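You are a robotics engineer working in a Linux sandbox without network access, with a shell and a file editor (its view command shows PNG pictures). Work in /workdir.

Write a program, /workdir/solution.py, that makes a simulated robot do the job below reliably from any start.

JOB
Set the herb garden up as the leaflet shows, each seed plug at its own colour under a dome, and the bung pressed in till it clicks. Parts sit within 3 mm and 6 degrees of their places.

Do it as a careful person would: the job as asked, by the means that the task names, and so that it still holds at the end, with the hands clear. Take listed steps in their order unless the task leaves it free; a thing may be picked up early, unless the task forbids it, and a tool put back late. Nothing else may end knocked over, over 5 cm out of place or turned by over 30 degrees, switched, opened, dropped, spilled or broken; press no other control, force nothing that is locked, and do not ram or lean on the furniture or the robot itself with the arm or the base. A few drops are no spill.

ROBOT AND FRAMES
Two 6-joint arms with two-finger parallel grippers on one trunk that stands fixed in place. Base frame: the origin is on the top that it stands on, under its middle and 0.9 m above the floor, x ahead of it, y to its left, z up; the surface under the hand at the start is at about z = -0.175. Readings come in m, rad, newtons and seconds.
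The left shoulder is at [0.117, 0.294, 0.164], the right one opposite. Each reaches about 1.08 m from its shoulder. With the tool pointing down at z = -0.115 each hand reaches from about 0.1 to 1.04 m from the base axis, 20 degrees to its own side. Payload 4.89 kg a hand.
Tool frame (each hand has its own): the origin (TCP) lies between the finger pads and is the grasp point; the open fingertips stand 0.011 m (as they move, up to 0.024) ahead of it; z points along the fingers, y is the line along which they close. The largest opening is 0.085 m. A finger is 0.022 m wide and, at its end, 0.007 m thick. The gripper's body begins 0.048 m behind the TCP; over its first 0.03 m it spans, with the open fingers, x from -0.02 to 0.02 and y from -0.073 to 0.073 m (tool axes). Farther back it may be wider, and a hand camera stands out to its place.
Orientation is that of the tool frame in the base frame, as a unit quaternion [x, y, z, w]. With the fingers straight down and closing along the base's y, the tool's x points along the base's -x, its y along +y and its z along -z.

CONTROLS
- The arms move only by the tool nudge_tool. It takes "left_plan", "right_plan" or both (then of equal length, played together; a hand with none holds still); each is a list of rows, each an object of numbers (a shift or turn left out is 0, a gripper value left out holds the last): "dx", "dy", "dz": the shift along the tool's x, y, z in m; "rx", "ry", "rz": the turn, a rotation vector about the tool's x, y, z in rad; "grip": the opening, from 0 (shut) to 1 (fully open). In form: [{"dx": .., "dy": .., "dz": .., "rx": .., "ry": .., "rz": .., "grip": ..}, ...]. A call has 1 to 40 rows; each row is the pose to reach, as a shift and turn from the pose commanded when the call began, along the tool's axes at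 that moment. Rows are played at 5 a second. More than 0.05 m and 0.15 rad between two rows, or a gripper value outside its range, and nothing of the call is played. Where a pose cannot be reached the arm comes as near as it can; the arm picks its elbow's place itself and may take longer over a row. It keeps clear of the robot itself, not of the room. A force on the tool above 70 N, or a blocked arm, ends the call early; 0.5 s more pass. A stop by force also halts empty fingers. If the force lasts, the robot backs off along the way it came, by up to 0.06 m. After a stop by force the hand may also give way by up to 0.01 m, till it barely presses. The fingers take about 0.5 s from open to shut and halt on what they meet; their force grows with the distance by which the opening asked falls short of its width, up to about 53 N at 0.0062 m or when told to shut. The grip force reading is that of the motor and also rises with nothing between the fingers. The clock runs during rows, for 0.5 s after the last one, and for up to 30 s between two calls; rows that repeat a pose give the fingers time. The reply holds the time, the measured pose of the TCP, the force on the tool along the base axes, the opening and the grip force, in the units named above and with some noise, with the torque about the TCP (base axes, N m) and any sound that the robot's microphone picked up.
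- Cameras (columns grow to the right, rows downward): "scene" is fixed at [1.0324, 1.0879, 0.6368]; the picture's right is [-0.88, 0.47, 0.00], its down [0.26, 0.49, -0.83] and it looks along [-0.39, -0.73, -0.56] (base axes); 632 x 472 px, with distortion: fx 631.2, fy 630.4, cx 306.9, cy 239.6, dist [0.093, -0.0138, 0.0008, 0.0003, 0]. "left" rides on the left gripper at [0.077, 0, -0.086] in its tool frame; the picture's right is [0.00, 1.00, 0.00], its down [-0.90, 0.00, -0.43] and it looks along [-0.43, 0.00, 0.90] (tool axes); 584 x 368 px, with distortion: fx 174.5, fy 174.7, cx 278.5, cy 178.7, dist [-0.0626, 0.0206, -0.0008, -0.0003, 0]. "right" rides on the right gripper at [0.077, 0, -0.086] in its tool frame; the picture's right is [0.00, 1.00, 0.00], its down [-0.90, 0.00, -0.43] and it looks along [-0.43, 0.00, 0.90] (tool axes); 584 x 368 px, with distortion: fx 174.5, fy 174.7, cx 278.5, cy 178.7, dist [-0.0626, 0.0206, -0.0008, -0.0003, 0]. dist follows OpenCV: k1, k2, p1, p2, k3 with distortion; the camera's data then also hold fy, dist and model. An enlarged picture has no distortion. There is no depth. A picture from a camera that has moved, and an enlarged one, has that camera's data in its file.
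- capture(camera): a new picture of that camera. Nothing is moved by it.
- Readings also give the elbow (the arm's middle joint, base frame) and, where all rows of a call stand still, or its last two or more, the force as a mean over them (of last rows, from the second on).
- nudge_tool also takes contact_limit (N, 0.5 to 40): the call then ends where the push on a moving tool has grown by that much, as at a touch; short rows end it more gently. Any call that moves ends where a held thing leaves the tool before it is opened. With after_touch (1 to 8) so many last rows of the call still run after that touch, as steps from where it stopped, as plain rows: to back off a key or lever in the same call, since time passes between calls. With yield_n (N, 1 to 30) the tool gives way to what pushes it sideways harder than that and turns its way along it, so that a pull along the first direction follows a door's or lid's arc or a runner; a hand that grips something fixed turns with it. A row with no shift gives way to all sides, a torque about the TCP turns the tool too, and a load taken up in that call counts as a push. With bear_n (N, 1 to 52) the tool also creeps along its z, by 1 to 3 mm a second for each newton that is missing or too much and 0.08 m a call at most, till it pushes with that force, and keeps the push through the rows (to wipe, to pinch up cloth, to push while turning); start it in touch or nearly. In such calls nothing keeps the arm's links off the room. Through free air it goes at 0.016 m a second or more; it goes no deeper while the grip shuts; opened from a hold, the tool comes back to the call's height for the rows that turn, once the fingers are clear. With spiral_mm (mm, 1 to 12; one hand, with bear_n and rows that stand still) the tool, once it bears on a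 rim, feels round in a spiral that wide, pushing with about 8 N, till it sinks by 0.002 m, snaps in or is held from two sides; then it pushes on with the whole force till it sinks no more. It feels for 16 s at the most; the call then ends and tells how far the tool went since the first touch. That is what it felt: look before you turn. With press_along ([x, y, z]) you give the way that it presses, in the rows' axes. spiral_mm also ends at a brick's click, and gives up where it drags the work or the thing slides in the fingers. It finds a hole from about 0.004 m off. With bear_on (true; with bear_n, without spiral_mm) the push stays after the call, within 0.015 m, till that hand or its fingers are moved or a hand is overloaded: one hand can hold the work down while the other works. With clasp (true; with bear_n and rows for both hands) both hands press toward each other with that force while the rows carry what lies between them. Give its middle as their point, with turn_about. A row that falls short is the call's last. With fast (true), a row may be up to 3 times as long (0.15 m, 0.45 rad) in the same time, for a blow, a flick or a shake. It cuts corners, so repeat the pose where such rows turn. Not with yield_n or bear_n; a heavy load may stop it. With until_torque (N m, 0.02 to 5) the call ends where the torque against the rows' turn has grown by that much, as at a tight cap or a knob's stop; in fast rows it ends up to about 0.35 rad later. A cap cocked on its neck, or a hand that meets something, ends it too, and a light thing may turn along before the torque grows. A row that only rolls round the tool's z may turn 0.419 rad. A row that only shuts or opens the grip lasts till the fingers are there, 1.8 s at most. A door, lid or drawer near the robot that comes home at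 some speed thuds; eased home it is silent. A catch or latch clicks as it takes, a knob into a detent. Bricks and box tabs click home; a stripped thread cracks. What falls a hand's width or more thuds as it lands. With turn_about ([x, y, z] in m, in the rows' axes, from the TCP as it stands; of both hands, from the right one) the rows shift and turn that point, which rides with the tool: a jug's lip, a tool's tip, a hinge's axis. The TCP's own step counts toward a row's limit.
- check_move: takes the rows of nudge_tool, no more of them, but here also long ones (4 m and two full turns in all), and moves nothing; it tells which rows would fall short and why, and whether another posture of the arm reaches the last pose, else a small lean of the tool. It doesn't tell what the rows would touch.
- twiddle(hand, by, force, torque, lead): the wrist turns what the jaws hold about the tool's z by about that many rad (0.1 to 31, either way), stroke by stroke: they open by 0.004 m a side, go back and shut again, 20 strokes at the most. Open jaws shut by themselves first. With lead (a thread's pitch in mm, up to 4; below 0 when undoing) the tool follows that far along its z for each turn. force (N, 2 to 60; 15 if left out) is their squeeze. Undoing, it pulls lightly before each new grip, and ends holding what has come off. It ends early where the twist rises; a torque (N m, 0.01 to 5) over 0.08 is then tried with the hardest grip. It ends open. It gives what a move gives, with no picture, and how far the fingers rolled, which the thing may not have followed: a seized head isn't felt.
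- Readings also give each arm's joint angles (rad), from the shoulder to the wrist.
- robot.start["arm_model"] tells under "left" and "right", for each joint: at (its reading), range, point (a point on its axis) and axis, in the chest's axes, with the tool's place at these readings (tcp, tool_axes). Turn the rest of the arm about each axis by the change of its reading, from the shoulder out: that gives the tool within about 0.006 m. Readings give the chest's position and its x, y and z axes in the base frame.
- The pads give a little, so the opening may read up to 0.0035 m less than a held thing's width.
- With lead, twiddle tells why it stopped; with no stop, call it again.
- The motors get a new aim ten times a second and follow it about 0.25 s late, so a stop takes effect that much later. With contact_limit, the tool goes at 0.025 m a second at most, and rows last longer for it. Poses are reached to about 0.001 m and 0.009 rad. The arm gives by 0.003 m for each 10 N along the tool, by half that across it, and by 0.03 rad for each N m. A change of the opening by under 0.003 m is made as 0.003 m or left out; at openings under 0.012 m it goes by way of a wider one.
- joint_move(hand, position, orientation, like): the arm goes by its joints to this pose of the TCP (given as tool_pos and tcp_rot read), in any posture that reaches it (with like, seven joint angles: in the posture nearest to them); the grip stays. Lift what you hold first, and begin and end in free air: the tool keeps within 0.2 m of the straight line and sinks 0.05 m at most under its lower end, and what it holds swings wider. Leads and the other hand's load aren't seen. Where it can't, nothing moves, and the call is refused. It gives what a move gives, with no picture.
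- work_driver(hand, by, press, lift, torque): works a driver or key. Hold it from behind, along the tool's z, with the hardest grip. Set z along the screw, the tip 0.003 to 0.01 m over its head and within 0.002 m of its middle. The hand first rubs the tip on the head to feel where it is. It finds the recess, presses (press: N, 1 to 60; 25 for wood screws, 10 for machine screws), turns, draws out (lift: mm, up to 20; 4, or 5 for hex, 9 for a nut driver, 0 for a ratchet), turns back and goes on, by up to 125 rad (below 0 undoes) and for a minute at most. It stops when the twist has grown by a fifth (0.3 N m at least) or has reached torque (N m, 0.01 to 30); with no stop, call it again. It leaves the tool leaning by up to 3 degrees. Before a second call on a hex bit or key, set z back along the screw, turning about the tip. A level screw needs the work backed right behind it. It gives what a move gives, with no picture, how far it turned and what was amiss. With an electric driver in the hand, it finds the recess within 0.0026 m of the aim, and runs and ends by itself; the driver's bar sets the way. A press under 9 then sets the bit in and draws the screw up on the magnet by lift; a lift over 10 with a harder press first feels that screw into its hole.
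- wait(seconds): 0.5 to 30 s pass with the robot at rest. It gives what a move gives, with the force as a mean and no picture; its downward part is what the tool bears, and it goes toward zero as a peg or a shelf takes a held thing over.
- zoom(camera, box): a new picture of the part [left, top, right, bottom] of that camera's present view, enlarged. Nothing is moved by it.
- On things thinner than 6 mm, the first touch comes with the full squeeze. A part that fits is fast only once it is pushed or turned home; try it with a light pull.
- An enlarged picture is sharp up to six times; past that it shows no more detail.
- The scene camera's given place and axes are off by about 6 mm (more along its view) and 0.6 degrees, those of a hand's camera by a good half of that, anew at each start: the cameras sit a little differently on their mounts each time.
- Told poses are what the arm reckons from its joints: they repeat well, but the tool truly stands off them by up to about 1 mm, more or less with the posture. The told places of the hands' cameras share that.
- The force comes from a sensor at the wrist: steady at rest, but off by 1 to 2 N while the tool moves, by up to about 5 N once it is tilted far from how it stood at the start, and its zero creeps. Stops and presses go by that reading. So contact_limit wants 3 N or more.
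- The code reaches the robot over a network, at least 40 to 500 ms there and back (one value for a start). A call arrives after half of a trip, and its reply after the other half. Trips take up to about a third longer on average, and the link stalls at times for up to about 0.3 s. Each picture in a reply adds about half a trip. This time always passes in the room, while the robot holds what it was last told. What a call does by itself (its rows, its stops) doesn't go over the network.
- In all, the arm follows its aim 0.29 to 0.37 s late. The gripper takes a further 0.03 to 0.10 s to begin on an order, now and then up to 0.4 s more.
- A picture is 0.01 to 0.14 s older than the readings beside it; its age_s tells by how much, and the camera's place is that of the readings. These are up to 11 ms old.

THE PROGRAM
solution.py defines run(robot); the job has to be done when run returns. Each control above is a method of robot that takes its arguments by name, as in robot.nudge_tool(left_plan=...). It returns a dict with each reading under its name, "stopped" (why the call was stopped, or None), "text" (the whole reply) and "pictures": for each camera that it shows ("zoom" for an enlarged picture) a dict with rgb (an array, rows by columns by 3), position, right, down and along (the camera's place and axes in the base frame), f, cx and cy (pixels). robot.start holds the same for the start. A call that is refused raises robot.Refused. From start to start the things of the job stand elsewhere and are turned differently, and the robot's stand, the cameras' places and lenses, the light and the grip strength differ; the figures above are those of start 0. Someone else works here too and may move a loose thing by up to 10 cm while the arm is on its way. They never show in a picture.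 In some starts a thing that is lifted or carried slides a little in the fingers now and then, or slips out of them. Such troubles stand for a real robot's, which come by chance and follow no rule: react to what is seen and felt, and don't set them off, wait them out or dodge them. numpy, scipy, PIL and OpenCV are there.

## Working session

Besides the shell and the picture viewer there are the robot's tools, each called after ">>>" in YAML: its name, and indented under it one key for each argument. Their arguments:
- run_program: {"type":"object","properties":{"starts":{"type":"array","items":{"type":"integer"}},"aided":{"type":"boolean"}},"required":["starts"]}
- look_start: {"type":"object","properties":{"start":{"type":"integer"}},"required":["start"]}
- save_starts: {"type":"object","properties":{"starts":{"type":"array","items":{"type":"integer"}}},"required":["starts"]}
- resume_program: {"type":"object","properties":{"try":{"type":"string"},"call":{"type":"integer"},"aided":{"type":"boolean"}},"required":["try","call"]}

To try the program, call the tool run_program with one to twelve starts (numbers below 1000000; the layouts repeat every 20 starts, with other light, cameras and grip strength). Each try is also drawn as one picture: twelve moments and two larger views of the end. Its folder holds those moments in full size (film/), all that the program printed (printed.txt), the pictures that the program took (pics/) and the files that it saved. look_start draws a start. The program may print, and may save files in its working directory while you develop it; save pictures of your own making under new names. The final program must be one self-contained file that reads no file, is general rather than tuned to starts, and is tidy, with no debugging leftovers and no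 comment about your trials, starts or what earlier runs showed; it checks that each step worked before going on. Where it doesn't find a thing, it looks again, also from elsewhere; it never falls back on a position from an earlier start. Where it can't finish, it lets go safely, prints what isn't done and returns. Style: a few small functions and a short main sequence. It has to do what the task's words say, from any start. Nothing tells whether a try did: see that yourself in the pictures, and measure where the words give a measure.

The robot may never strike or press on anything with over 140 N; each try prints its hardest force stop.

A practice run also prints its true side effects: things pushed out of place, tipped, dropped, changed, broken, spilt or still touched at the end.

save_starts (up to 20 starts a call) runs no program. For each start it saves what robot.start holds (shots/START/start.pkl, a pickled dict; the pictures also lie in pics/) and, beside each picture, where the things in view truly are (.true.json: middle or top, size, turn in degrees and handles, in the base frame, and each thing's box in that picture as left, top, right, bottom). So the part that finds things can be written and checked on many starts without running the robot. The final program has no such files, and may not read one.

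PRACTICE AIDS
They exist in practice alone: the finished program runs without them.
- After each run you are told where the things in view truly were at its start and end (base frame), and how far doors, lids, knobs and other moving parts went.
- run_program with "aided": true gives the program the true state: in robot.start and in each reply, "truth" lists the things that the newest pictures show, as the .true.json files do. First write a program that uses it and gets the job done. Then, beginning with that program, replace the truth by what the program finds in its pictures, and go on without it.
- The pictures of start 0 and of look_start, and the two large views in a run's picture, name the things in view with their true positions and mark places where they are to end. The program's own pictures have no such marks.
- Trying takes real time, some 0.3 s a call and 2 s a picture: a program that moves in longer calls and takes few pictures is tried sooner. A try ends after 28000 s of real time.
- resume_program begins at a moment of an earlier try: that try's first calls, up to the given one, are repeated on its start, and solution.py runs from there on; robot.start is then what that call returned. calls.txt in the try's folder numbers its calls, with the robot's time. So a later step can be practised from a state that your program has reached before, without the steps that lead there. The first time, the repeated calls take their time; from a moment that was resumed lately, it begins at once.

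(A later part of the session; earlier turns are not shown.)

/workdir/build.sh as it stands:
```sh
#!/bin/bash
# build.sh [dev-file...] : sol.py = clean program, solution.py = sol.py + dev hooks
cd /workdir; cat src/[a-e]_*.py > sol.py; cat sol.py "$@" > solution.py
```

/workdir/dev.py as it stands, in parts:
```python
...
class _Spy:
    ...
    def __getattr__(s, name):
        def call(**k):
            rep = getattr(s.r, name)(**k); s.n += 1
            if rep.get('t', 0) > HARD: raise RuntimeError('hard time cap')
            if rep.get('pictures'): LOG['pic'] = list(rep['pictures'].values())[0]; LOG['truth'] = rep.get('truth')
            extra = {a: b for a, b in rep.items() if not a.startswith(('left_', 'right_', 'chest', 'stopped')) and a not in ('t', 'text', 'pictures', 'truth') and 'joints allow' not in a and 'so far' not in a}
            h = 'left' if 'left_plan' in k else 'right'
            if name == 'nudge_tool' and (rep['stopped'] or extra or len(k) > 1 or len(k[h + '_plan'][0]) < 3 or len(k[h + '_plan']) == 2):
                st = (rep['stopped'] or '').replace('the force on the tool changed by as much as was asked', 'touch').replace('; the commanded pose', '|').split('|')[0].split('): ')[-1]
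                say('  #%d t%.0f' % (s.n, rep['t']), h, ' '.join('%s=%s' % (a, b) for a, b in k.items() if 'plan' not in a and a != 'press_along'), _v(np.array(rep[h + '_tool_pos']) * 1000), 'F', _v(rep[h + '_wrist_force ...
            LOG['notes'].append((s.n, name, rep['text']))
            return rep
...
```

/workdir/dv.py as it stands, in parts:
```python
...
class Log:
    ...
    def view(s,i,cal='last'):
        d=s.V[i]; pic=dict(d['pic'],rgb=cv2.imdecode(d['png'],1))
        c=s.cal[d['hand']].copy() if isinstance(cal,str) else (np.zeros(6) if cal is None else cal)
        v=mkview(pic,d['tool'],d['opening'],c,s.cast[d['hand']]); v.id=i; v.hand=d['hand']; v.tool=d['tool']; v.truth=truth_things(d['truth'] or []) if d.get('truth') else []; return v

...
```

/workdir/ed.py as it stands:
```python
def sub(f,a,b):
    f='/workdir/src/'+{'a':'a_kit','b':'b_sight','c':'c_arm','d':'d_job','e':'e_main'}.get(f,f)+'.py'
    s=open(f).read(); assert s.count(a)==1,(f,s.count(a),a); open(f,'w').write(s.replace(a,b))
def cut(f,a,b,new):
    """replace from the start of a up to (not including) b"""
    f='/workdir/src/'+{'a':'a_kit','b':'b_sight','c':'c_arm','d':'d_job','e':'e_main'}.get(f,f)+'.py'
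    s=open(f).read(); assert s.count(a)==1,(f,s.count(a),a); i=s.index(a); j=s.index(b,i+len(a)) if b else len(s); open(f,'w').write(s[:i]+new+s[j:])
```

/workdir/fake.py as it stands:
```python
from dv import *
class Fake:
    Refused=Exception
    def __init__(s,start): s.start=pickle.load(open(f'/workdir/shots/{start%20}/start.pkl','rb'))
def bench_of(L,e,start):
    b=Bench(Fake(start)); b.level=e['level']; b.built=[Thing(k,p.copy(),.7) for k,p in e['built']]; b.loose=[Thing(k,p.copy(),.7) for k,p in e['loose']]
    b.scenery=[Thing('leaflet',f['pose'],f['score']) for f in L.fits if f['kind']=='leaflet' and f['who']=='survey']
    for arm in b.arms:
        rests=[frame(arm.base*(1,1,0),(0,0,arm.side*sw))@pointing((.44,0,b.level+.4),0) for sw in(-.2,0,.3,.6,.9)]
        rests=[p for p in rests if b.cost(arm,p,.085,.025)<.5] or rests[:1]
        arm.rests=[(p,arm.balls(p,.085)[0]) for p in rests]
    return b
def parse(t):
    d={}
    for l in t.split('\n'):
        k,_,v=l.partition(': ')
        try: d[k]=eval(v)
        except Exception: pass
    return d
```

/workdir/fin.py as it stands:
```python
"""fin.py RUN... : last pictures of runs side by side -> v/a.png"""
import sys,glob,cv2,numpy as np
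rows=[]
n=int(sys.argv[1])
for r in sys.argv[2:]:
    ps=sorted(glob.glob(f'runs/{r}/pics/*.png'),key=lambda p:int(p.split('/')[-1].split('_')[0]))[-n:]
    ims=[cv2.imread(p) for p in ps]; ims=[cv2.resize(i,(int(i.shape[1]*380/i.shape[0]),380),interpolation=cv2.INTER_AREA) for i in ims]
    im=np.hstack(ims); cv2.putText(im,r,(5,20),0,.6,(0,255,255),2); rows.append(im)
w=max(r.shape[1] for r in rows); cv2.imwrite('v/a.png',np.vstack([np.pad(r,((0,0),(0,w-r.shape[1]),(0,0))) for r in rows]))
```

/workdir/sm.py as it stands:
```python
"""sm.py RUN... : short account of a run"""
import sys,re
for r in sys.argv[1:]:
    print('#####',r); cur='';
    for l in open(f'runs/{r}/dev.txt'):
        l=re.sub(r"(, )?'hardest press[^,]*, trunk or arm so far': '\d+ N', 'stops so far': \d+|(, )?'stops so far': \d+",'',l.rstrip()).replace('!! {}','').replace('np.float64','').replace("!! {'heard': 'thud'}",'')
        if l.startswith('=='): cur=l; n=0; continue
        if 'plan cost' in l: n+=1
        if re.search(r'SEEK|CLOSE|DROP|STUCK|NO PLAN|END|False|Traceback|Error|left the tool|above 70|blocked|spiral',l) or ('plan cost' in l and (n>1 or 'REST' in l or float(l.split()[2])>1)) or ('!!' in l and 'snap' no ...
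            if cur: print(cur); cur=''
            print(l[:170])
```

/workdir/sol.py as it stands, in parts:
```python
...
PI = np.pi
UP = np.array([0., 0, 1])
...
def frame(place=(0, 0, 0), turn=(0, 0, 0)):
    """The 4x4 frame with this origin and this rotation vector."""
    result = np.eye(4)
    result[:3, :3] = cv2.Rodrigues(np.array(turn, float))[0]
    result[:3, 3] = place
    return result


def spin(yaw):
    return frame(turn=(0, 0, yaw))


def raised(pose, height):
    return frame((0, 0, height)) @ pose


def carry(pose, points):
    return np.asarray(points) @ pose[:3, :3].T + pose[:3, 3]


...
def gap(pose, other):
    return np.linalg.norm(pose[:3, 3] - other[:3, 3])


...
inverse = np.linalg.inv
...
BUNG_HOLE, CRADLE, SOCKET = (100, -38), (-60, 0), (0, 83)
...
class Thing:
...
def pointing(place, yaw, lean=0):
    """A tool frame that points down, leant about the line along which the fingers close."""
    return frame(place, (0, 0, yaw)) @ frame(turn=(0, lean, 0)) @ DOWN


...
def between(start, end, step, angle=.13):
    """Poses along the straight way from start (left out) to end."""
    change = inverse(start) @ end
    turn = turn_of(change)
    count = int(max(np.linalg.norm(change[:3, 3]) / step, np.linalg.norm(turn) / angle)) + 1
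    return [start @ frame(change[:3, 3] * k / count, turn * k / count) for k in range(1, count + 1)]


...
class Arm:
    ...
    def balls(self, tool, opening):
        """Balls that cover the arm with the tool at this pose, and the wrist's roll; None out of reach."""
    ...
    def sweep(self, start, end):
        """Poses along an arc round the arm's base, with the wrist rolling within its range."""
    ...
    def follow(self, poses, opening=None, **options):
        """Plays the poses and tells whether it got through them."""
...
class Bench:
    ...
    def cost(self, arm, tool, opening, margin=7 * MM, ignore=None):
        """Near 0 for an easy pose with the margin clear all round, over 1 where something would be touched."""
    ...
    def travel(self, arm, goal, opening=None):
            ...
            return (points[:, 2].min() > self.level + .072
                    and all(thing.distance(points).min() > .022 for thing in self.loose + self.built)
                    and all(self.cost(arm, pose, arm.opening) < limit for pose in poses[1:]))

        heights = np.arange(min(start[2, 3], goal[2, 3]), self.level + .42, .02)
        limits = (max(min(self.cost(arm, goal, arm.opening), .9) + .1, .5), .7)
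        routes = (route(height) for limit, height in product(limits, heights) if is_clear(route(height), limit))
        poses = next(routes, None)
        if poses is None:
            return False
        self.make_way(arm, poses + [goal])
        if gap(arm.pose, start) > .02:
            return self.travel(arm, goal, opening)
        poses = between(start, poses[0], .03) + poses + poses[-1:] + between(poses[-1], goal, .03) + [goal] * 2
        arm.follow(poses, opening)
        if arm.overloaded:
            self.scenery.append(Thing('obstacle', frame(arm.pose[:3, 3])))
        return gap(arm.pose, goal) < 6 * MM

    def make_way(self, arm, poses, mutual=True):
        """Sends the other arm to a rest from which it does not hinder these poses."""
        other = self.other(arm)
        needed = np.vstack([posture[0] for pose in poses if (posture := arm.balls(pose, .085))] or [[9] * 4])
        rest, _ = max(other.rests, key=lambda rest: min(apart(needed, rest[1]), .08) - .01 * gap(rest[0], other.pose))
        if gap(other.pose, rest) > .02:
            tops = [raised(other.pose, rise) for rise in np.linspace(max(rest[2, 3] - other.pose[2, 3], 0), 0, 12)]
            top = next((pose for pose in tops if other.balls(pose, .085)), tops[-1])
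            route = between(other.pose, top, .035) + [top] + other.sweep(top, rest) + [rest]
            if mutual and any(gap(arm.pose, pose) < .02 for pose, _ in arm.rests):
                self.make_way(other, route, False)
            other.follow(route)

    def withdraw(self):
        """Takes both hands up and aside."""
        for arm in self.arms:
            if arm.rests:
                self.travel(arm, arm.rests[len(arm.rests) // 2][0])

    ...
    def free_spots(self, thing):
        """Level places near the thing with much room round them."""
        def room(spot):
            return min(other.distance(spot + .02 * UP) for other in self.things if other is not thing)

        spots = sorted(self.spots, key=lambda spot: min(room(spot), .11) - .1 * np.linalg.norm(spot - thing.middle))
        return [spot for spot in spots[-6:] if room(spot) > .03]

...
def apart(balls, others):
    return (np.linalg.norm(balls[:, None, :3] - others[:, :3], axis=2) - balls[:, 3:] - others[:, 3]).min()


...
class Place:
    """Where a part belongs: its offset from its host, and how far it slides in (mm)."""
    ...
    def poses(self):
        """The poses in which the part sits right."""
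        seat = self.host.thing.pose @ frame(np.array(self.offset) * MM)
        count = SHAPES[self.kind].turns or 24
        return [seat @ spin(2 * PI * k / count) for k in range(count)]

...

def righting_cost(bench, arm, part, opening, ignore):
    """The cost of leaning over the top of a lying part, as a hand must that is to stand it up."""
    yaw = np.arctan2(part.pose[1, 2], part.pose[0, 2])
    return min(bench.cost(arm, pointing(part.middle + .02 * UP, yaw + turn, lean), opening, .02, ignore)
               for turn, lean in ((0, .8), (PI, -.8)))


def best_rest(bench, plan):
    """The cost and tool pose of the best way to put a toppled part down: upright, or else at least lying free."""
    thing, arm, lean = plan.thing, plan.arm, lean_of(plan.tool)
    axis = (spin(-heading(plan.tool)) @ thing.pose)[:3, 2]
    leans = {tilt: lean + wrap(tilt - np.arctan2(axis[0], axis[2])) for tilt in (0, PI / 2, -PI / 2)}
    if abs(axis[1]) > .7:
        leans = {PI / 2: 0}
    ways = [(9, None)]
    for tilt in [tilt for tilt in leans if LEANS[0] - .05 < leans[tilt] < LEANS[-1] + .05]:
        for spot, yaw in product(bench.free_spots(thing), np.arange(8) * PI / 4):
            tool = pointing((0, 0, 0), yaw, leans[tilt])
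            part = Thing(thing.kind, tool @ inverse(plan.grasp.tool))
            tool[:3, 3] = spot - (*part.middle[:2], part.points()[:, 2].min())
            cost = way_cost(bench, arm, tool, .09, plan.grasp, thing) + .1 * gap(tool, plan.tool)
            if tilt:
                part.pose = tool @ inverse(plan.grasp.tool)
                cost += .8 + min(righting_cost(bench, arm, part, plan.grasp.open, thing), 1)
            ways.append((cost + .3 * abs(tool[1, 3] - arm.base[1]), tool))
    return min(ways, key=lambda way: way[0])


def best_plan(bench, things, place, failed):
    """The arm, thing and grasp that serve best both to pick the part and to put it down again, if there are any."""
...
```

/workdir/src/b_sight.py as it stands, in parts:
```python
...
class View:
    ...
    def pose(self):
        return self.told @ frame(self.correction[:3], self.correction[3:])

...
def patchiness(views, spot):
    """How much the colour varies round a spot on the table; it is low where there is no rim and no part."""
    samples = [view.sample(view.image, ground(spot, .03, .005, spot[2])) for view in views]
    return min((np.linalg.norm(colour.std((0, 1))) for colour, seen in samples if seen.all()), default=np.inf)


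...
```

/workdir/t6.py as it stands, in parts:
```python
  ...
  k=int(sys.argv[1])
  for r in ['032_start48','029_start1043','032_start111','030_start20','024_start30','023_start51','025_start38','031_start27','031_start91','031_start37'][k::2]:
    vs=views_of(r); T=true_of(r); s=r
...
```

```bash
cd /workdir && cat > e2.py <<'E'
from ed import *
cut('d','''    def make_way(self, arm, poses, mutual=True):''','''    def withdraw(self):''','''    def way_out(self, arm, rest):
        """The highest way to the rest that is clear, or else the least hindered one."""
        start = arm.pose
        heights = np.linspace(max(rest[2, 3], start[2, 3]), min(self.level + .12, start[2, 3]), 8)
        tops = [raised(start, height - start[2, 3]) for height in heights]
        return min((between(start, top, .035) + [top] + arm.sweep(top, rest) + [rest] for top in tops),
                   key=lambda poses: sum(max(self.cost(arm, pose, arm.opening, .03) - .5, 0) for pose in poses))

    def make_way(self, arm, poses, mutual=True):
        """Sends the other arm to a rest from which it does not hinder these poses. Tells whether they are free."""
        other = self.other(arm)
        needed = np.vstack([posture[0] for pose in poses if (posture := arm.balls(pose, .085))] or [[9] * 4])
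        rest, _ = max(other.rests, key=lambda rest: min(apart(needed, rest[1]), .08) - .01 * gap(rest[0], other.pose))
        if gap(other.pose, rest) < .02:
            return True
        route = self.way_out(other, rest)
        if mutual and any(gap(arm.pose, pose) < .02 for pose, _ in arm.rests):
            self.make_way(other, route, False)
        other.follow(route)
        posture = other.balls(other.pose, .085)
        return posture is None or apart(needed, posture[0]) > 0

''')
sub('d','''        if poses is None:
            return False
        self.make_way(arm, poses + [goal])
''','''        if poses is None or not self.make_way(arm, poses + [goal]):
            return False
''')
sub('e','''            if tilt:
                part.pose = tool @ inverse(plan.grasp.tool)
                cost += .8 + min(righting_cost(bench, arm, part, plan.grasp.open, thing), 1)
''','''            part.pose = tool @ inverse(plan.grasp.tool)
            cost += .8 * bool(tilt) + min(retake_cost(bench, arm, part, plan.grasp.open, thing), 1 if tilt else .4)
''')
cut('e','def righting_cost(','def best_rest(','''def retake_cost(bench, arm, part, opening, ignore):
    """The cost of taking a part again: from above, or, if it lies, leaning over its top so as to stand it up."""
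    yaw, lean = np.arctan2(part.pose[1, 2], part.pose[0, 2]), .8 * (part.tilt > .8)
    return min(bench.cost(arm, pointing(part.middle + .02 * UP, yaw + turn, lean * side), opening, .02, ignore)
               for turn, side in ((0, 1), (PI, -1)))


''')
E
python3 e2.py && ./build.sh dev.py && cat > t8.py <<'E'
from fake import *
L=Log('032_start111'); b=bench_of(L,L.L['events'][0],111)
N={i:parse(t) for i,name,t in L.L['notes'] if name=='nudge_tool'}
for call in (84,85,120,73,215):
    b.arms[0].readings.update(N[call]); l,r=b.arms
    if call==215: l,r=r,l
    lb=l.balls(l.pose,.041)[0]
    for rest,_ in r.rests[::2]:
        t0=time.time(); R=b.way_out(r,rest)
        print(call,'%.1fs'%(time.time()-t0),len(R),'z',[round(p[2,3]*100) for p in R],'apart',[round(apart(lb,r.balls(p,.041)[0])*1000) for p in R][:14])
# pump rest
b.arms[0].readings.update(N[46]); b.loose.append(pump:=Thing('pump',frame((.2058,.3078,.0008)),.8))
tank=b.built[0]; vs=[L.view(i) for i in range(6)]
ring=[carry(tank.pose@spin(k*PI/12),(.2,0,0)) for k in range(24)]; b.spots=sorted(ring,key=lambda s:patchiness(vs,s))[:8]
print(np.round(b.spots,3),[round(patchiness(vs,s)) for s in b.spots]); print(np.round(b.free_spots(pump),3))
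p=best_plan(b,[pump],Place('pump',Place('tank',None,(0,0,0),0,tank),(*CRADLE,12),10),[]); print(p.cost,p.arm.name,p.rest)
E
python3 t8.py; grep -h "REST" runs/0*_start{11,31,51,71,91}/dev.txt | cut -c1-170
```

```text
84 1.3s 34 z [12, 12, 13, 14, 15, 16, 17, 17, 18, 19, 20, 21, 22, 23, 24, 25, 26, 26, 27, 28, 29, 30, 31, 32, 33, 34, 35, 35, 36, 37, 38, 39, 40, 40] apart [39, 39, 38, 43, 52, 62, 75, 91, 109, 128, 149, 171, 193, 216]
84 1.6s 42 z [12, 12, 13, 13, 14, 15, 16, 16, 17, 18, 18, 19, 20, 21, 21, 22, 23, 24, 24, 25, 26, 26, 27, 28, 29, 29, 30, 31, 31, 32, 33, 34, 34, 35, 36, 36, 37, 38, 39, 39, 40, 40] apart [39, 39, 35, 38, 47, 62, 77, 95, 115, 137, 160, 183, 208, 232]
84 1.9s 51 z [12, 12, 13, 13, 14, 14, 15, 16, 16, 17, 17, 18, 18, 19, 20, 20, 21, 21, 22, 23, 23, 24, 24, 25, 25, 26, 27, 27, 28, 28, 29, 30, 30, 31, 31, 32, 32, 33, 34, 34, 35, 35, 36, 37, 37, 38, 38, 39, 39, 40, 40] apart [39, 39, 33, 35, 45, 61, 81, 103, 126, 150, 176, 203, 230, 257]
85 1.3s 27 z [40, 40, 40, 40, 40, 40, 40, 40, 40, 40, 40, 40, 40, 40, 40, 40, 40, 40, 40, 40, 40, 40, 40, 40, 40, 40, 40] apart [2, 2, 1, 10, 27, 49, 75, 102, 131, 160, 189, 218, 247, 276]
85 1.5s 35 z [40, 40, 40, 40, 40, 40, 40, 40, 40, 40, 40, 40, 40, 40, 40, 40, 40, 40, 40, 40, 40, 40, 40, 40, 40, 40, 40, 40, 40, 40, 40, 40, 40, 40, 40] apart [2, 2, -3, 4, 21, 44, 71, 100, 130, 160, 191, 221, 251, 281]
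85 1.9s 44 z [40, 40, 40, 40, 40, 40, 40, 40, 40, 40, 40, 40, 40, 40, 40, 40, 40, 40, 40, 40, 40, 40, 40, 40, 40, 40, 40, 40, 40, 40, 40, 40, 40, 40, 40, 40, 40, 40, 40, 40, 40, 40, 40, 40] apart [2, 2, -5, 1, 19, 44, 73, 104, 136, 169, 201, 234, 266, 298]
120 1.2s 27 z [40, 40, 40, 40, 40, 40, 40, 40, 40, 40, 40, 40, 40, 40, 40, 40, 40, 40, 40, 40, 40, 40, 40, 40, 40, 40, 40] apart [-4, -4, -3, 9, 27, 51, 77, 104, 132, 161, 191, 220, 249, 278]
120 1.5s 34 z [40, 40, 40, 40, 40, 40, 40, 40, 40, 40, 40, 40, 40, 40, 40, 40, 40, 40, 40, 40, 40, 40, 40, 40, 40, 40, 40, 40, 40, 40, 40, 40, 40, 40] apart [-4, -4, -6, 5, 25, 50, 79, 109, 140, 171, 202, 233, 264, 295]
120 1.9s 44 z [40, 40, 40, 40, 40, 40, 40, 40, 40, 40, 40, 40, 40, 40, 40, 40, 40, 40, 40, 40, 40, 40, 40, 40, 40, 40, 40, 40, 40, 40, 40, 40, 40, 40, 40, 40, 40, 40, 40, 40, 40, 40, 40, 40] apart [-4, -4, -8, 2, 22, 48, 77, 108, 140, 172, 205, 237, 269, 300]
73 0.8s 20 z [27, 30, 34, 37, 40, 40, 40, 40, 40, 40, 40, 40, 40, 40, 40, 40, 40, 40, 40, 40] apart [231, 229, 224, 221, 220, 220, 251, 282, 313, 344, 373, 395, 415, 435]
73 1.1s 27 z [27, 30, 34, 37, 40, 40, 40, 40, 40, 40, 40, 40, 40, 40, 40, 40, 40, 40, 40, 40, 40, 40, 40, 40, 40, 40, 40] apart [231, 229, 224, 221, 220, 220, 252, 284, 315, 347, 378, 409, 437, 456]
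73 1.3s 35 z [27, 30, 34, 37, 40, 40, 40, 40, 40, 40, 40, 40, 40, 40, 40, 40, 40, 40, 40, 40, 40, 40, 40, 40, 40, 40, 40, 40, 40, 40, 40, 40, 40, 40, 40] apart [231, 229, 224, 221, 220, 220, 253, 286, 319, 352, 385, 418, 449, 451]
215 0.6s 19 z [27, 30, 33, 37, 40, 40, 40, 40, 40, 40, 40, 40, 40, 40, 40, 40, 40, 40, 40] apart [395, 396, 399, 399, 396, 396, 406, 413, 412, 412, 411, 411, 411, 411]
215 0.9s 21 z [27, 30, 33, 37, 40, 40, 40, 40, 40, 40, 40, 40, 40, 40, 40, 40, 40, 40, 40, 40, 40] apart [395, 396, 399, 399, 396, 396, 413, 411, 411, 411, 412, 413, 415, 417]
215 1.1s 30 z [27, 30, 33, 37, 40, 40, 40, 40, 40, 40, 40, 40, 40, 40, 40, 40, 40, 40, 40, 40, 40, 40, 40, 40, 40, 40, 40, 40, 40, 40] apart [395, 396, 399, 399, 396, 396, 412, 411, 411, 411, 412, 414, 416, 419]
[[ 0.084  0.161  0.   ]
 [ 0.458  0.066  0.   ]
 [ 0.156  0.235  0.   ]
 [ 0.452  0.014  0.   ]
 [ 0.115  0.203  0.   ]
 [ 0.451  0.117  0.   ]
 [ 0.398  0.206  0.   ]
 [ 0.433 -0.035  0.   ]] [7, 8, 8, 8, 8, 9, 11, 11]
[[ 0.433 -0.035  0.   ]
 [ 0.451  0.117  0.   ]
 [ 0.398  0.206  0.   ]
 [ 0.084  0.161  0.   ]
 [ 0.156  0.235  0.   ]
 [ 0.115  0.203  0.   ]]
0.9141547429057787 left [[-0.69670671  0.         -0.71735609  0.41178878]
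 [ 0.          1.          0.          0.20630944]
 [ 0.71735609  0.         -0.69670671  0.04049853]
 [ 0.          0.          0.          1.        ]]
  plan cost 0.96 left (210.4 308.0 1.9) y0 t0.0 tool [210.4 294.1 42.3] y-90 l46 of 1 REST [171.2 236.3 41.2] y-0 l46
  plan cost 2.68 left (192.1 378.9 3.0) y0 t0.0 tool [202.6 378.9 41.0] y-0 l32 of 1 REST [421.5 340.0 41.0] y-0 l32
  plan cost 2.98 left (192.1 378.9 3.0) y0 t0.0 tool [202.6 378.9 41.0] y-0 l32 of 1 REST [421.5 340.0 41.0] y-0 l32
  plan cost 3.28 left (192.1 378.9 3.0) y0 t0.0 tool [202.6 378.9 41.0] y-0 l32 of 1 REST [421.5 340.0 41.0] y-0 l32
  plan cost 3.58 left (192.1 378.9 3.0) y0 t0.0 tool [202.6 378.9 41.0] y-0 l32 of 1 REST [421.5 340.0 41.0] y-0 l32
  plan cost 3.88 left (192.1 378.9 3.0) y0 t0.0 tool [202.6 378.9 41.0] y-0 l32 of 1 REST [421.5 340.0 41.0] y-0 l32
  plan cost 4.18 left (192.1 378.9 3.0) y0 t0.0 tool [202.6 378.9 41.0] y-0 l32 of 1 REST [421.5 340.0 41.0] y-0 l32
  plan cost 4.47 left (192.1 378.9 3.0) y0 t0.0 tool [202.3 376.2 41.0] y-15 l32 of 1 REST [421.5 340.0 41.0] y-0 l32
  plan cost 4.68 left (192.1 378.9 3.0) y0 t0.0 tool [202.6 378.9 41.0] y-0 l32 of 1 REST [421.5 340.0 41.0] y-0 l32
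  plan cost 4.98 left (192.1 378.9 3.0) y0 t0.0 tool [202.3 376.2 41.0] y-15 l32 of 1 REST [421.5 340.0 41.0] y-0 l32
  plan cost 5.19 left (192.1 378.9 3.0) y0 t0.0 tool [202.6 378.9 41.0] y-0 l32 of 1 REST [421.5 340.0 41.0] y-0 l32
  plan cost 5.48 left (192.1 378.9 3.0) y0 t0.0 tool [202.3 376.2 41.0] y-15 l32 of 1 REST [421.5 340.0 41.0] y-0 l32
  plan cost 5.69 left (192.1 378.9 3.0) y0 t0.0 tool [202.6 378.9 41.0] y-0 l32 of 1 REST [421.5 340.0 41.0] y-0 l32
  plan cost 0.99 left (212.2 308.1 2.4) y0 t0.0 tool [212.2 294.2 42.8] y-90 l46 of 1 REST [171.9 236.6 40.7] y-0 l46
  plan cost 0.57 left (210.7 374.6 6.8) y-0 t0.3 tool [220.0 379.8 44.7] y30 l32 of 1 REST [218.2 308.4 40.8] y-0 l32
  plan cost 0.63 left (210.7 374.6 6.8) y-0 t0.3 tool [218.3 367.1 44.8] y-45 l32 of 1 REST [218.2 308.4 40.8] y-0 l32
  plan cost 0.82 left (210.4 373.9 5.6) y-0 t0.3 tool [221.1 373.9 43.5] y-0 l32 of 1 REST [218.2 308.4 40.8] y-0 l32
  plan cost 1.03 left (210.4 373.9 5.6) y-0 t0.3 tool [219.7 368.6 43.5] y-30 l32 of 1 REST [218.2 308.4 40.8] y-0 l32
  plan cost 1.09 left (210.4 373.9 5.6) y-0 t0.3 tool [217.8 386.4 40.4] y60 l46 of 1 REST [217.9 318.6 37.7] y45 l46
  plan cost 1.20 left (210.4 373.9 5.6) y-0 t0.3 tool [214.3 359.9 40.4] y-75 l46 of 1 REST [217.9 318.6 37.7] y45 l46
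  plan cost 1.30 left (210.4 373.9 5.6) y-0 t0.3 tool [219.7 379.1 43.5] y30 l32 of 1 REST [218.2 308.4 40.8] y-0 l32
  plan cost 1.42 left (208.7 370.4 5.3) y-0 t0.3 tool [216.3 362.9 43.2] y-45 l32 of 1 REST [218.2 308.4 40.8] y-0 l32
  plan cost 3.52 left (206.0 308.8 2.5) y0 t0.0 tool [206.0 294.9 42.9] y-90 l46 of 1 REST [131.4 204.7 41.3] y-0 l46
  plan cost 0.81 left (190.1 378.8 4.5) y0 t0.0 tool [200.3 389.0 39.3] y45 l46 of 1 REST [422.7 409.8 38.5] y45 l46
  plan cost 0.95 left (190.1 378.8 4.5) y0 t0.0 tool [204.0 382.6 39.4] y15 l46 of 1 REST [422.7 409.8 38.5] y45 l46
  plan cost 1.21 left (190.1 378.8 4.5) y0 t0.0 tool [202.6 386.1 39.4] y30 l46 of 1 REST [422.7 409.8 38.5] y45 l46
  plan cost 1.21 left (190.7 379.8 4.4) y0 t0.7 tool [203.6 386.9 39.1] y30 l46 of 1 REST [200.3 389.1 39.4] y45 l46
  plan cost 1.21 left (190.5 380.6 4.1) y-0 t0.8 tool [203.4 387.6 38.8] y30 l46 of 1 REST [200.5 389.9 39.3] y45 l46
  plan cost 1.00 left (188.3 381.0 5.1) y0 t7.3 tool [202.1 386.2 41.7] y30 l38 of 1 REST [419.9 407.0 41.7] y45 l31
  plan cost 1.20 left (188.2 380.6 5.4) y0 t7.3 tool [203.1 383.3 41.8] y15 l39 of 1 REST [419.9 407.0 41.7] y45 l32
  plan cost 0.57 left (192.6 374.1 5.0) y0 t0.0 tool [203.1 374.1 43.0] y-0 l32 of 1 REST [217.0 307.6 40.1] y-0 l32
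  plan cost 0.66 left (185.7 362.7 6.5) y0 t0.0 tool [194.8 357.4 44.5] y-30 l32 of 1 REST [423.9 338.0 40.6] y-0 l32
  plan cost 1.50 left (321.1 382.2 25.5) y180 t178.6 tool [338.4 365.0 26.6] y-45 l60 of 1 REST [416.7 445.5 37.8] y90 l-31
  plan cost 0.70 left (411.2 448.1 15.1) y82 t89.6 tool [411.4 483.0 27.7] y90 l60 of 1 REST [416.7 445.5 37.5] y90 l-29
  plan cost 0.66 left (411.8 447.2 13.9) y83 t89.6 tool [411.6 470.9 31.3] y-90 l-32 of 1 REST [427.2 410.2 26.3] y45 l58
  plan cost 0.87 left (205.4 306.0 2.5) y0 t0.0 tool [205.4 292.1 42.8] y-90 l46 of 1 REST [128.4 202.8 40.3] y-0 l46
  plan cost 0.81 left (190.0 378.9 3.4) y0 t0.0 tool [200.3 389.1 38.2] y45 l46 of 1 REST [424.1 339.3 38.6] y-0 l46
  plan cost 0.89 left (189.7 377.5 3.5) y0 t0.0 tool [203.6 381.3 38.4] y15 l46 of 1 REST [424.1 339.3 38.6] y-0 l46
  plan cost 0.87 left (205.9 307.9 1.9) y0 t0.0 tool [205.9 294.0 42.3] y-90 l46 of 1 REST [129.0 203.3 40.9] y-0 l46
  plan cost 0.81 left (190.0 378.7 3.9) y0 t0.0 tool [200.2 388.9 38.8] y45 l46 of 1 REST [424.2 339.8 39.5] y-0 l46
  plan cost 0.89 left (190.2 378.2 4.0) y0 t0.0 tool [204.1 381.9 38.8] y15 l46 of 1 REST [424.2 339.8 39.5] y-0 l46
```

```bash
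cd /workdir && awk 'length>120' src/*.py; python3 -m pyflakes sol.py 2>&1 | head; ./build.sh dev.py
```

```text
python3.13: No module named pyflakes
```

>>> run_program:
  starts: [111,48,41,67]

```text
start 111: the program ran to its end; ended at 1518 s after 597 calls; force stops 0; side effects: none; picture: runs/033_start111/film.png
truly, at the start (base frame, m): herb garden tank middle [0.253, 0.08, 0.035], turned 15.0 degrees; little water pump middle [0.207, 0.308, 0.026], turned -92.0 degrees; planting deck middle [0.412, 0.4, 0.017], turned -92.0 degrees; black net cup middle [0.446, -0.109, 0.025], turned -90.0 degrees; basil seed plug middle [0.372, -0.237, 0.031], turned -90.0 degrees; clear sprouting dome middle [0.446, -0.301, 0.021], turned -90.0 degrees; black net cup middle [0.446, -0.237, 0.025], turned -90.0 degrees; chive seed plug middle [0.059, -0.157, 0.027], turned 56.0 degrees; clear sprouting dome middle [0.372, -0.109, 0.021], turned -90.0 degrees; black net cup middle [0.372, -0.173, 0.025], turned -90.0 degrees; dill seed plug middle [0.446, -0.173, 0.031], turned -90.0 degrees; clear sprouting dome middle [0.298, -0.237, 0.021], turned -90.0 degrees; black net cup middle [0.372, -0.301, 0.025], turned -90.0 degrees; mint seed plug middle [0.27, -0.181, 0.031], turned -34.0 degrees; clear sprouting dome middle [0.224, -0.109, 0.021], turned -90.0 degrees; black net cup middle [0.298, -0.109, 0.025], turned -90.0 degrees
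truly, at the end (base frame, m): herb garden tank middle [0.253, 0.08, 0.035], turned 15.0 degrees; little water pump middle [0.2, 0.048, 0.034], turned -37.0 degrees; planting deck middle [0.257, 0.064, 0.075], turned 15.0 degrees; black net cup middle [0.161, 0.061, 0.059], turned -59.0 degrees; basil seed plug middle [0.162, 0.061, 0.069], turned -75.0 degrees; clear sprouting dome middle [0.22, 0.027, 0.088], turned -60.0 degrees; black net cup middle [0.34, 0.112, 0.059], turned -45.0 degrees; chive seed plug middle [0.22, 0.028, 0.069], turned 72.0 degrees; clear sprouting dome middle [0.34, 0.112, 0.088], turned -74.0 degrees; black net cup middle [0.22, 0.027, 0.059], turned -46.0 degrees; dill seed plug middle [0.252, 0.087, 0.069], turned -46.0 degrees; clear sprouting dome middle [0.251, 0.087, 0.088], turned -46.0 degrees; black net cup middle [0.251, 0.087, 0.059], turned -30.0 degrees; mint seed plug middle [0.308, 0.051, 0.069], turned -18.0 degrees; clear sprouting dome middle [0.162, 0.061, 0.088], turned -76.0 degrees; black net cup middle [0.308, 0.051, 0.059], turned -73.0 degrees
real 2268 s cpu 335 s

start 48: the program ran to its end; ended at 1414 s after 569 calls; force stops 0; side effects: none; picture: runs/033_start48/film.png
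truly, at the start (base frame, m): herb garden tank middle [0.518, -0.046, -0.14], turned -17.0 degrees; little water pump middle [0.64, -0.255, -0.149], turned 91.0 degrees; planting deck middle [0.44, -0.359, -0.158], turned 91.0 degrees; black net cup middle [0.404, 0.159, -0.15], turned 90.0 degrees; basil seed plug middle [0.478, 0.287, -0.144], turned 90.0 degrees; clear sprouting dome middle [0.404, 0.351, -0.154], turned 90.0 degrees; black net cup middle [0.404, 0.287, -0.15], turned 90.0 degrees; chive seed plug middle [0.788, 0.261, -0.148], turned 10.0 degrees; clear sprouting dome middle [0.478, 0.159, -0.154], turned 90.0 degrees; black net cup middle [0.478, 0.223, -0.15], turned 90.0 degrees; dill seed plug middle [0.404, 0.223, -0.144], turned 90.0 degrees; clear sprouting dome middle [0.552, 0.287, -0.154], turned 90.0 degrees; black net cup middle [0.478, 0.351, -0.15], turned 90.0 degrees; mint seed plug middle [0.552, 0.223, -0.144], turned 90.0 degrees; clear sprouting dome middle [0.626, 0.159, -0.154], turned 90.0 degrees; black net cup middle [0.552, 0.159, -0.15], turned 90.0 degrees
truly, at the end (base frame, m): herb garden tank middle [0.518, -0.046, -0.14], turned -17.0 degrees; little water pump middle [0.455, -0.045, -0.141], turned 164.0 degrees; planting deck middle [0.512, -0.063, -0.1], turned -17.0 degrees; black net cup middle [0.549, -0.102, -0.116], turned 75.0 degrees; basil seed plug middle [0.432, -0.014, -0.106], turned 59.0 degrees; clear sprouting dome middle [0.431, -0.014, -0.087], turned 43.0 degrees; black net cup middle [0.519, -0.04, -0.116], turned 64.0 degrees; chive seed plug middle [0.461, -0.075, -0.106], turned -22.0 degrees; clear sprouting dome middle [0.46, -0.075, -0.087], turned 89.0 degrees; black net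 cup middle [0.608, -0.067, -0.116], turned 75.0 degrees; dill seed plug middle [0.519, -0.04, -0.106], turned 74.0 degrees; clear sprouting dome middle [0.608, -0.067, -0.087], turned 58.0 degrees; black net cup middle [0.431, -0.013, -0.116], turned 42.0 degrees; mint seed plug middle [0.549, -0.103, -0.106], turned 58.0 degrees; clear sprouting dome middle [0.55, -0.102, -0.087], turned 74.0 degrees; black net cup middle [0.46, -0.075, -0.116], turned 74.0 degrees
real 2233 s cpu 309 s

start 41: the program ran to its end; ended at 1144 s after 525 calls; force stops 0; side effects: none; picture: runs/033_start41/film.png
truly, at the start (base frame, m): herb garden tank middle [0.553, -0.049, -0.14], turned 73.0 degrees; little water pump middle [0.615, -0.258, -0.149], turned 94.0 degrees; planting deck middle [0.42, -0.371, -0.158], turned 94.0 degrees; black net cup middle [0.404, 0.159, -0.15], turned 90.0 degrees; basil seed plug middle [0.478, 0.287, -0.144], turned 90.0 degrees; clear sprouting dome middle [0.404, 0.351, -0.154], turned 90.0 degrees; black net cup middle [0.404, 0.287, -0.15], turned 90.0 degrees; chive seed plug middle [0.604, 0.26, -0.144], turned 124.0 degrees; clear sprouting dome middle [0.478, 0.159, -0.154], turned 90.0 degrees; black net cup middle [0.478, 0.223, -0.15], turned 90.0 degrees; dill seed plug middle [0.404, 0.223, -0.144], turned 90.0 degrees; clear sprouting dome middle [0.552, 0.287, -0.154], turned 90.0 degrees; black net cup middle [0.478, 0.351, -0.15], turned 90.0 degrees; mint seed plug middle [0.552, 0.223, -0.144], turned 90.0 degrees; clear sprouting dome middle [0.626, 0.159, -0.154], turned 90.0 degrees; black net cup middle [0.552, 0.159, -0.15], turned 90.0 degrees
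truly, at the end (base frame, m): herb garden tank middle [0.553, -0.049, -0.14], turned 73.0 degrees; planting deck middle [0.569, -0.054, -0.1], turned 74.0 degrees; black net cup middle [0.607, -0.018, -0.116], turned 75.0 degrees; basil seed plug middle [0.521, -0.135, -0.106], turned 44.0 degrees; clear sprouting dome middle [0.521, -0.135, -0.087], turned 43.0 degrees; black net cup middle [0.547, -0.047, -0.116], turned 59.0 degrees; chive seed plug middle [0.582, -0.106, -0.106], turned 93.0 degrees; clear sprouting dome middle [0.575, 0.042, -0.087], turned 90.0 degrees; black net cup middle [0.574, 0.042, -0.116], turned 30.0 degrees; dill seed plug middle [0.547, -0.047, -0.106], turned 74.0 degrees; clear sprouting dome middle [0.606, -0.019, -0.087], turned -16.0 degrees; black net cup middle [0.521, -0.135, -0.116], turned -3.0 degrees; mint seed plug middle [0.606, -0.018, -0.106], turned 59.0 degrees; clear sprouting dome middle [0.582, -0.106, -0.087], turned 0.0 degrees; black net cup middle [0.582, -0.106, -0.116], turned 75.0 degrees; thyme seed plug middle [0.574, 0.042, -0.106], turned 58.0 degrees
real 1888 s cpu 205 s

start 67: the program ran to its end; ended at 1197 s after 530 calls; force stops 0; side effects: none; picture: runs/033_start67/film.png
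truly, at the start (base frame, m): herb garden tank middle [0.591, -0.074, -0.14], turned -179.0 degrees; little water pump middle [0.626, -0.259, -0.149], turned 91.0 degrees; planting deck middle [0.425, -0.362, -0.158], turned 91.0 degrees; black net cup middle [0.404, 0.159, -0.15], turned 90.0 degrees; basil seed plug middle [0.478, 0.287, -0.144], turned 90.0 degrees; clear sprouting dome middle [0.404, 0.351, -0.154], turned 90.0 degrees; black net cup middle [0.404, 0.287, -0.15], turned 90.0 degrees; chive seed plug middle [0.786, 0.233, -0.148], turned -89.0 degrees; clear sprouting dome middle [0.478, 0.159, -0.154], turned 90.0 degrees; black net cup middle [0.478, 0.223, -0.15], turned 90.0 degrees; dill seed plug middle [0.404, 0.223, -0.144], turned 90.0 degrees; clear sprouting dome middle [0.552, 0.287, -0.154], turned 90.0 degrees; black net cup middle [0.478, 0.351, -0.15], turned 90.0 degrees; mint seed plug middle [0.552, 0.223, -0.144], turned 90.0 degrees; clear sprouting dome middle [0.626, 0.159, -0.154], turned 90.0 degrees; black net cup middle [0.552, 0.159, -0.15], turned 90.0 degrees
truly, at the end (base frame, m): herb garden tank middle [0.591, -0.074, -0.14], turned -179.0 degrees; little water pump middle [0.65, -0.057, -0.141], turned 151.0 degrees; planting deck middle [0.59, -0.057, -0.1], turned -179.0 degrees; black net cup middle [0.636, -0.03, -0.116], turned 78.0 degrees; basil seed plug middle [0.684, -0.081, -0.106], turned 61.0 degrees; clear sprouting dome middle [0.637, -0.031, -0.087], turned 75.0 degrees; black net cup middle [0.544, -0.032, -0.116], turned 61.0 degrees; chive seed plug middle [0.636, -0.031, -0.106], turned -119.0 degrees; clear sprouting dome middle [0.546, -0.033, -0.087], turned 92.0 degrees; black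 net cup middle [0.591, -0.081, -0.116], turned 78.0 degrees; dill seed plug middle [0.59, -0.081, -0.106], turned 77.0 degrees; clear sprouting dome middle [0.684, -0.082, -0.087], turned 61.0 degrees; black net cup middle [0.684, -0.081, -0.116], turned 43.0 degrees; mint seed plug middle [0.544, -0.033, -0.106], turned 61.0 degrees; clear sprouting dome middle [0.591, -0.082, -0.087], turned 62.0 degrees; black net cup middle [0.498, -0.082, -0.116], turned 78.0 degrees
real 1920 s cpu 200 s
```

```bash
cd /workdir && python3 sm.py 033_start111 033_start48 033_start41 033_start67; python3 fin.py 3 033_start111 033_start48 033_start41 033_start67; grep -c snap runs/033*/dev.txt
```

```text
##### 033_start111
== pump (-60, 0, 12) cpu 87 call 55
  plan cost 0.91 left (206.0 308.0 1.2) y0 t0.0 tool [206.0 294.1 41.5] y-90 l46 of 1 REST [412.4 205.8 40.8] y-0 l46
  SEEK 0 pump [21, 22] [399.5 205.1 21.6] t2 0.71 | [396.5 204.5 20.9] t163 0.57
    CLOSE 1 pump [23, 24] [399.0 205.1 21.6] t1 0.75 | [399.0 205.1 21.5] t1 0.74
  plan cost 0.07 left (398.7 205.3 0.1) y52 t0.8 tool [399.2 204.9 42.4] y-8 l1 of 1
  sits pump True in tank (-60.6 0.3 12.0) y0 t0.0
== bung (100, -38, 0) cpu 268 call 471
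  plan cost 0.81 left (190.1 379.1 2.9) y0 t0.0 tool [200.3 389.3 37.8] y45 l46 of 1 REST [409.2 353.2 38.4] y90 l46
  #478 t1218 left  [217.3 415.2 124.7] F [0.4 -0.9 -0.5] open 30.7 0.1  !! {'left hand out of reach, approached as far as the arm can': "row 3 (row 3: the arm would meet 
  plan cost 0.89 left (189.5 377.6 3.1) y0 t0.0 tool [203.5 381.3 38.0] y15 l46 of 1 REST [423.6 338.8 38.4] y-0 l46
  SEEK 2 bung [82, 83] [408.2 337.5 14.5] t2 0.79 | [408.4 337.3 14.7] t1 0.79
    CLOSE 3 bung [84, 85] [408.8 337.4 14.1] t0 0.80 | [408.8 337.4 14.1] t0 0.80
  plan cost 0.03 left (408.8 337.4 3.0) y0 t0.4 tool [408.8 337.2 40.1] y15 l-0 of 1
  sits bung True in tank (99.6 -37.6 62.0) y0 t0.0
== lamp (0, 0, 125) cpu 326 call 554
END t 1518 tank (257.0 62.8 0.4) y15 t0.0
##### 033_start48
== deck (0, 0, 62) cpu 81 call 74
  #82 t242 right  [469.4 -358.1 -37.0] F [-0.4 0.2 -0.7] open 5.2 0.1 the held thing left the tool
  SEEK 0 deck [22, 23] [442.6 -358.8 -158.2] t0 0.87 | [442.6 -358.8 -158.2] t0 0.87
    CLOSE 1 deck [24, 25] [442.7 -358.6 -158.5] t0 0.85 | [442.7 -358.6 -158.6] t0 0.85
  plan cost 0.02 right (442.6 -358.6 -171.3) y91 t0.1 tool [471.6 -358.1 -137.7] y1 l0 of 1
  sits deck True in tank (0.0 -0.0 62.0) y-0 t0.0
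== cup (0, 24, -24) cpu 116 call 135
  SEEK 2 cup [34, 35] [432.8 276.2 -150.2] t1 0.80 | [432.7 276.3 -150.2] t1 0.80
    CLOSE 3 cup [36, 37] [433.1 276.8 -149.7] t1 0.79 | [433.0 276.8 -149.7] t0 0.79
  plan cost 0.06 left (433.2 276.7 -170.4) y-154 t0.5 tool [432.8 277.0 -113.4] y-4 l-0 of 4
  sits cup True in tank (0.7 23.7 38.0) y0 t0.0
== lamp (0, 0, 125) cpu 257 call 513
  #523 t1265 right  [523.4 -391.6 -63.4] F [0.8 -0.3 -0.9] open 20.9 0.0 the held thing left the tool
  SEEK 4 lamp [87, 88] [564.9 -392.1 -157.9] t1 0.74 | [564.9 -392.1 -157.9] t1 0.74
    CLOSE 5 lamp [89, 90] [565.1 -392.0 -157.6] t1 0.74 | [565.1 -392.0 -157.7] t1 0.74
  plan cost 0.02 right (522.6 -392.4 -169.7) y90 t1.3 tool [523.2 -392.4 -141.1] y0 l1 of 1
  sits lamp True in tank (-0.3 79.2 170.0) y0 t0.1
END t 1414 tank (512.0 -63.0 -175.0) y-17 t0.0
##### 033_start41
== bung (100, -38, 0) cpu 186 call 435
  plan cost 0.15 right (723.9 -372.5 -174.1) y0 t0.0 tool [723.9 -372.5 -136.9] y-0 l0 of 1
  sits bung True in tank (100.0 -37.7 62.0) y0 t0.0
== lamp (0, 0, 125) cpu 200 call 494
END t 1144 tank (569.0 -53.8 -174.8) y73 t0.0
##### 033_start67
== lamp (0, 0, 125) cpu 195 call 500
END t 1196 tank (590.0 -57.1 -174.8) y-179 t0.0
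runs/033_start111/dev.txt:1
runs/033_start41/dev.txt:1
runs/033_start48/dev.txt:1
runs/033_start67/dev.txt:1
```

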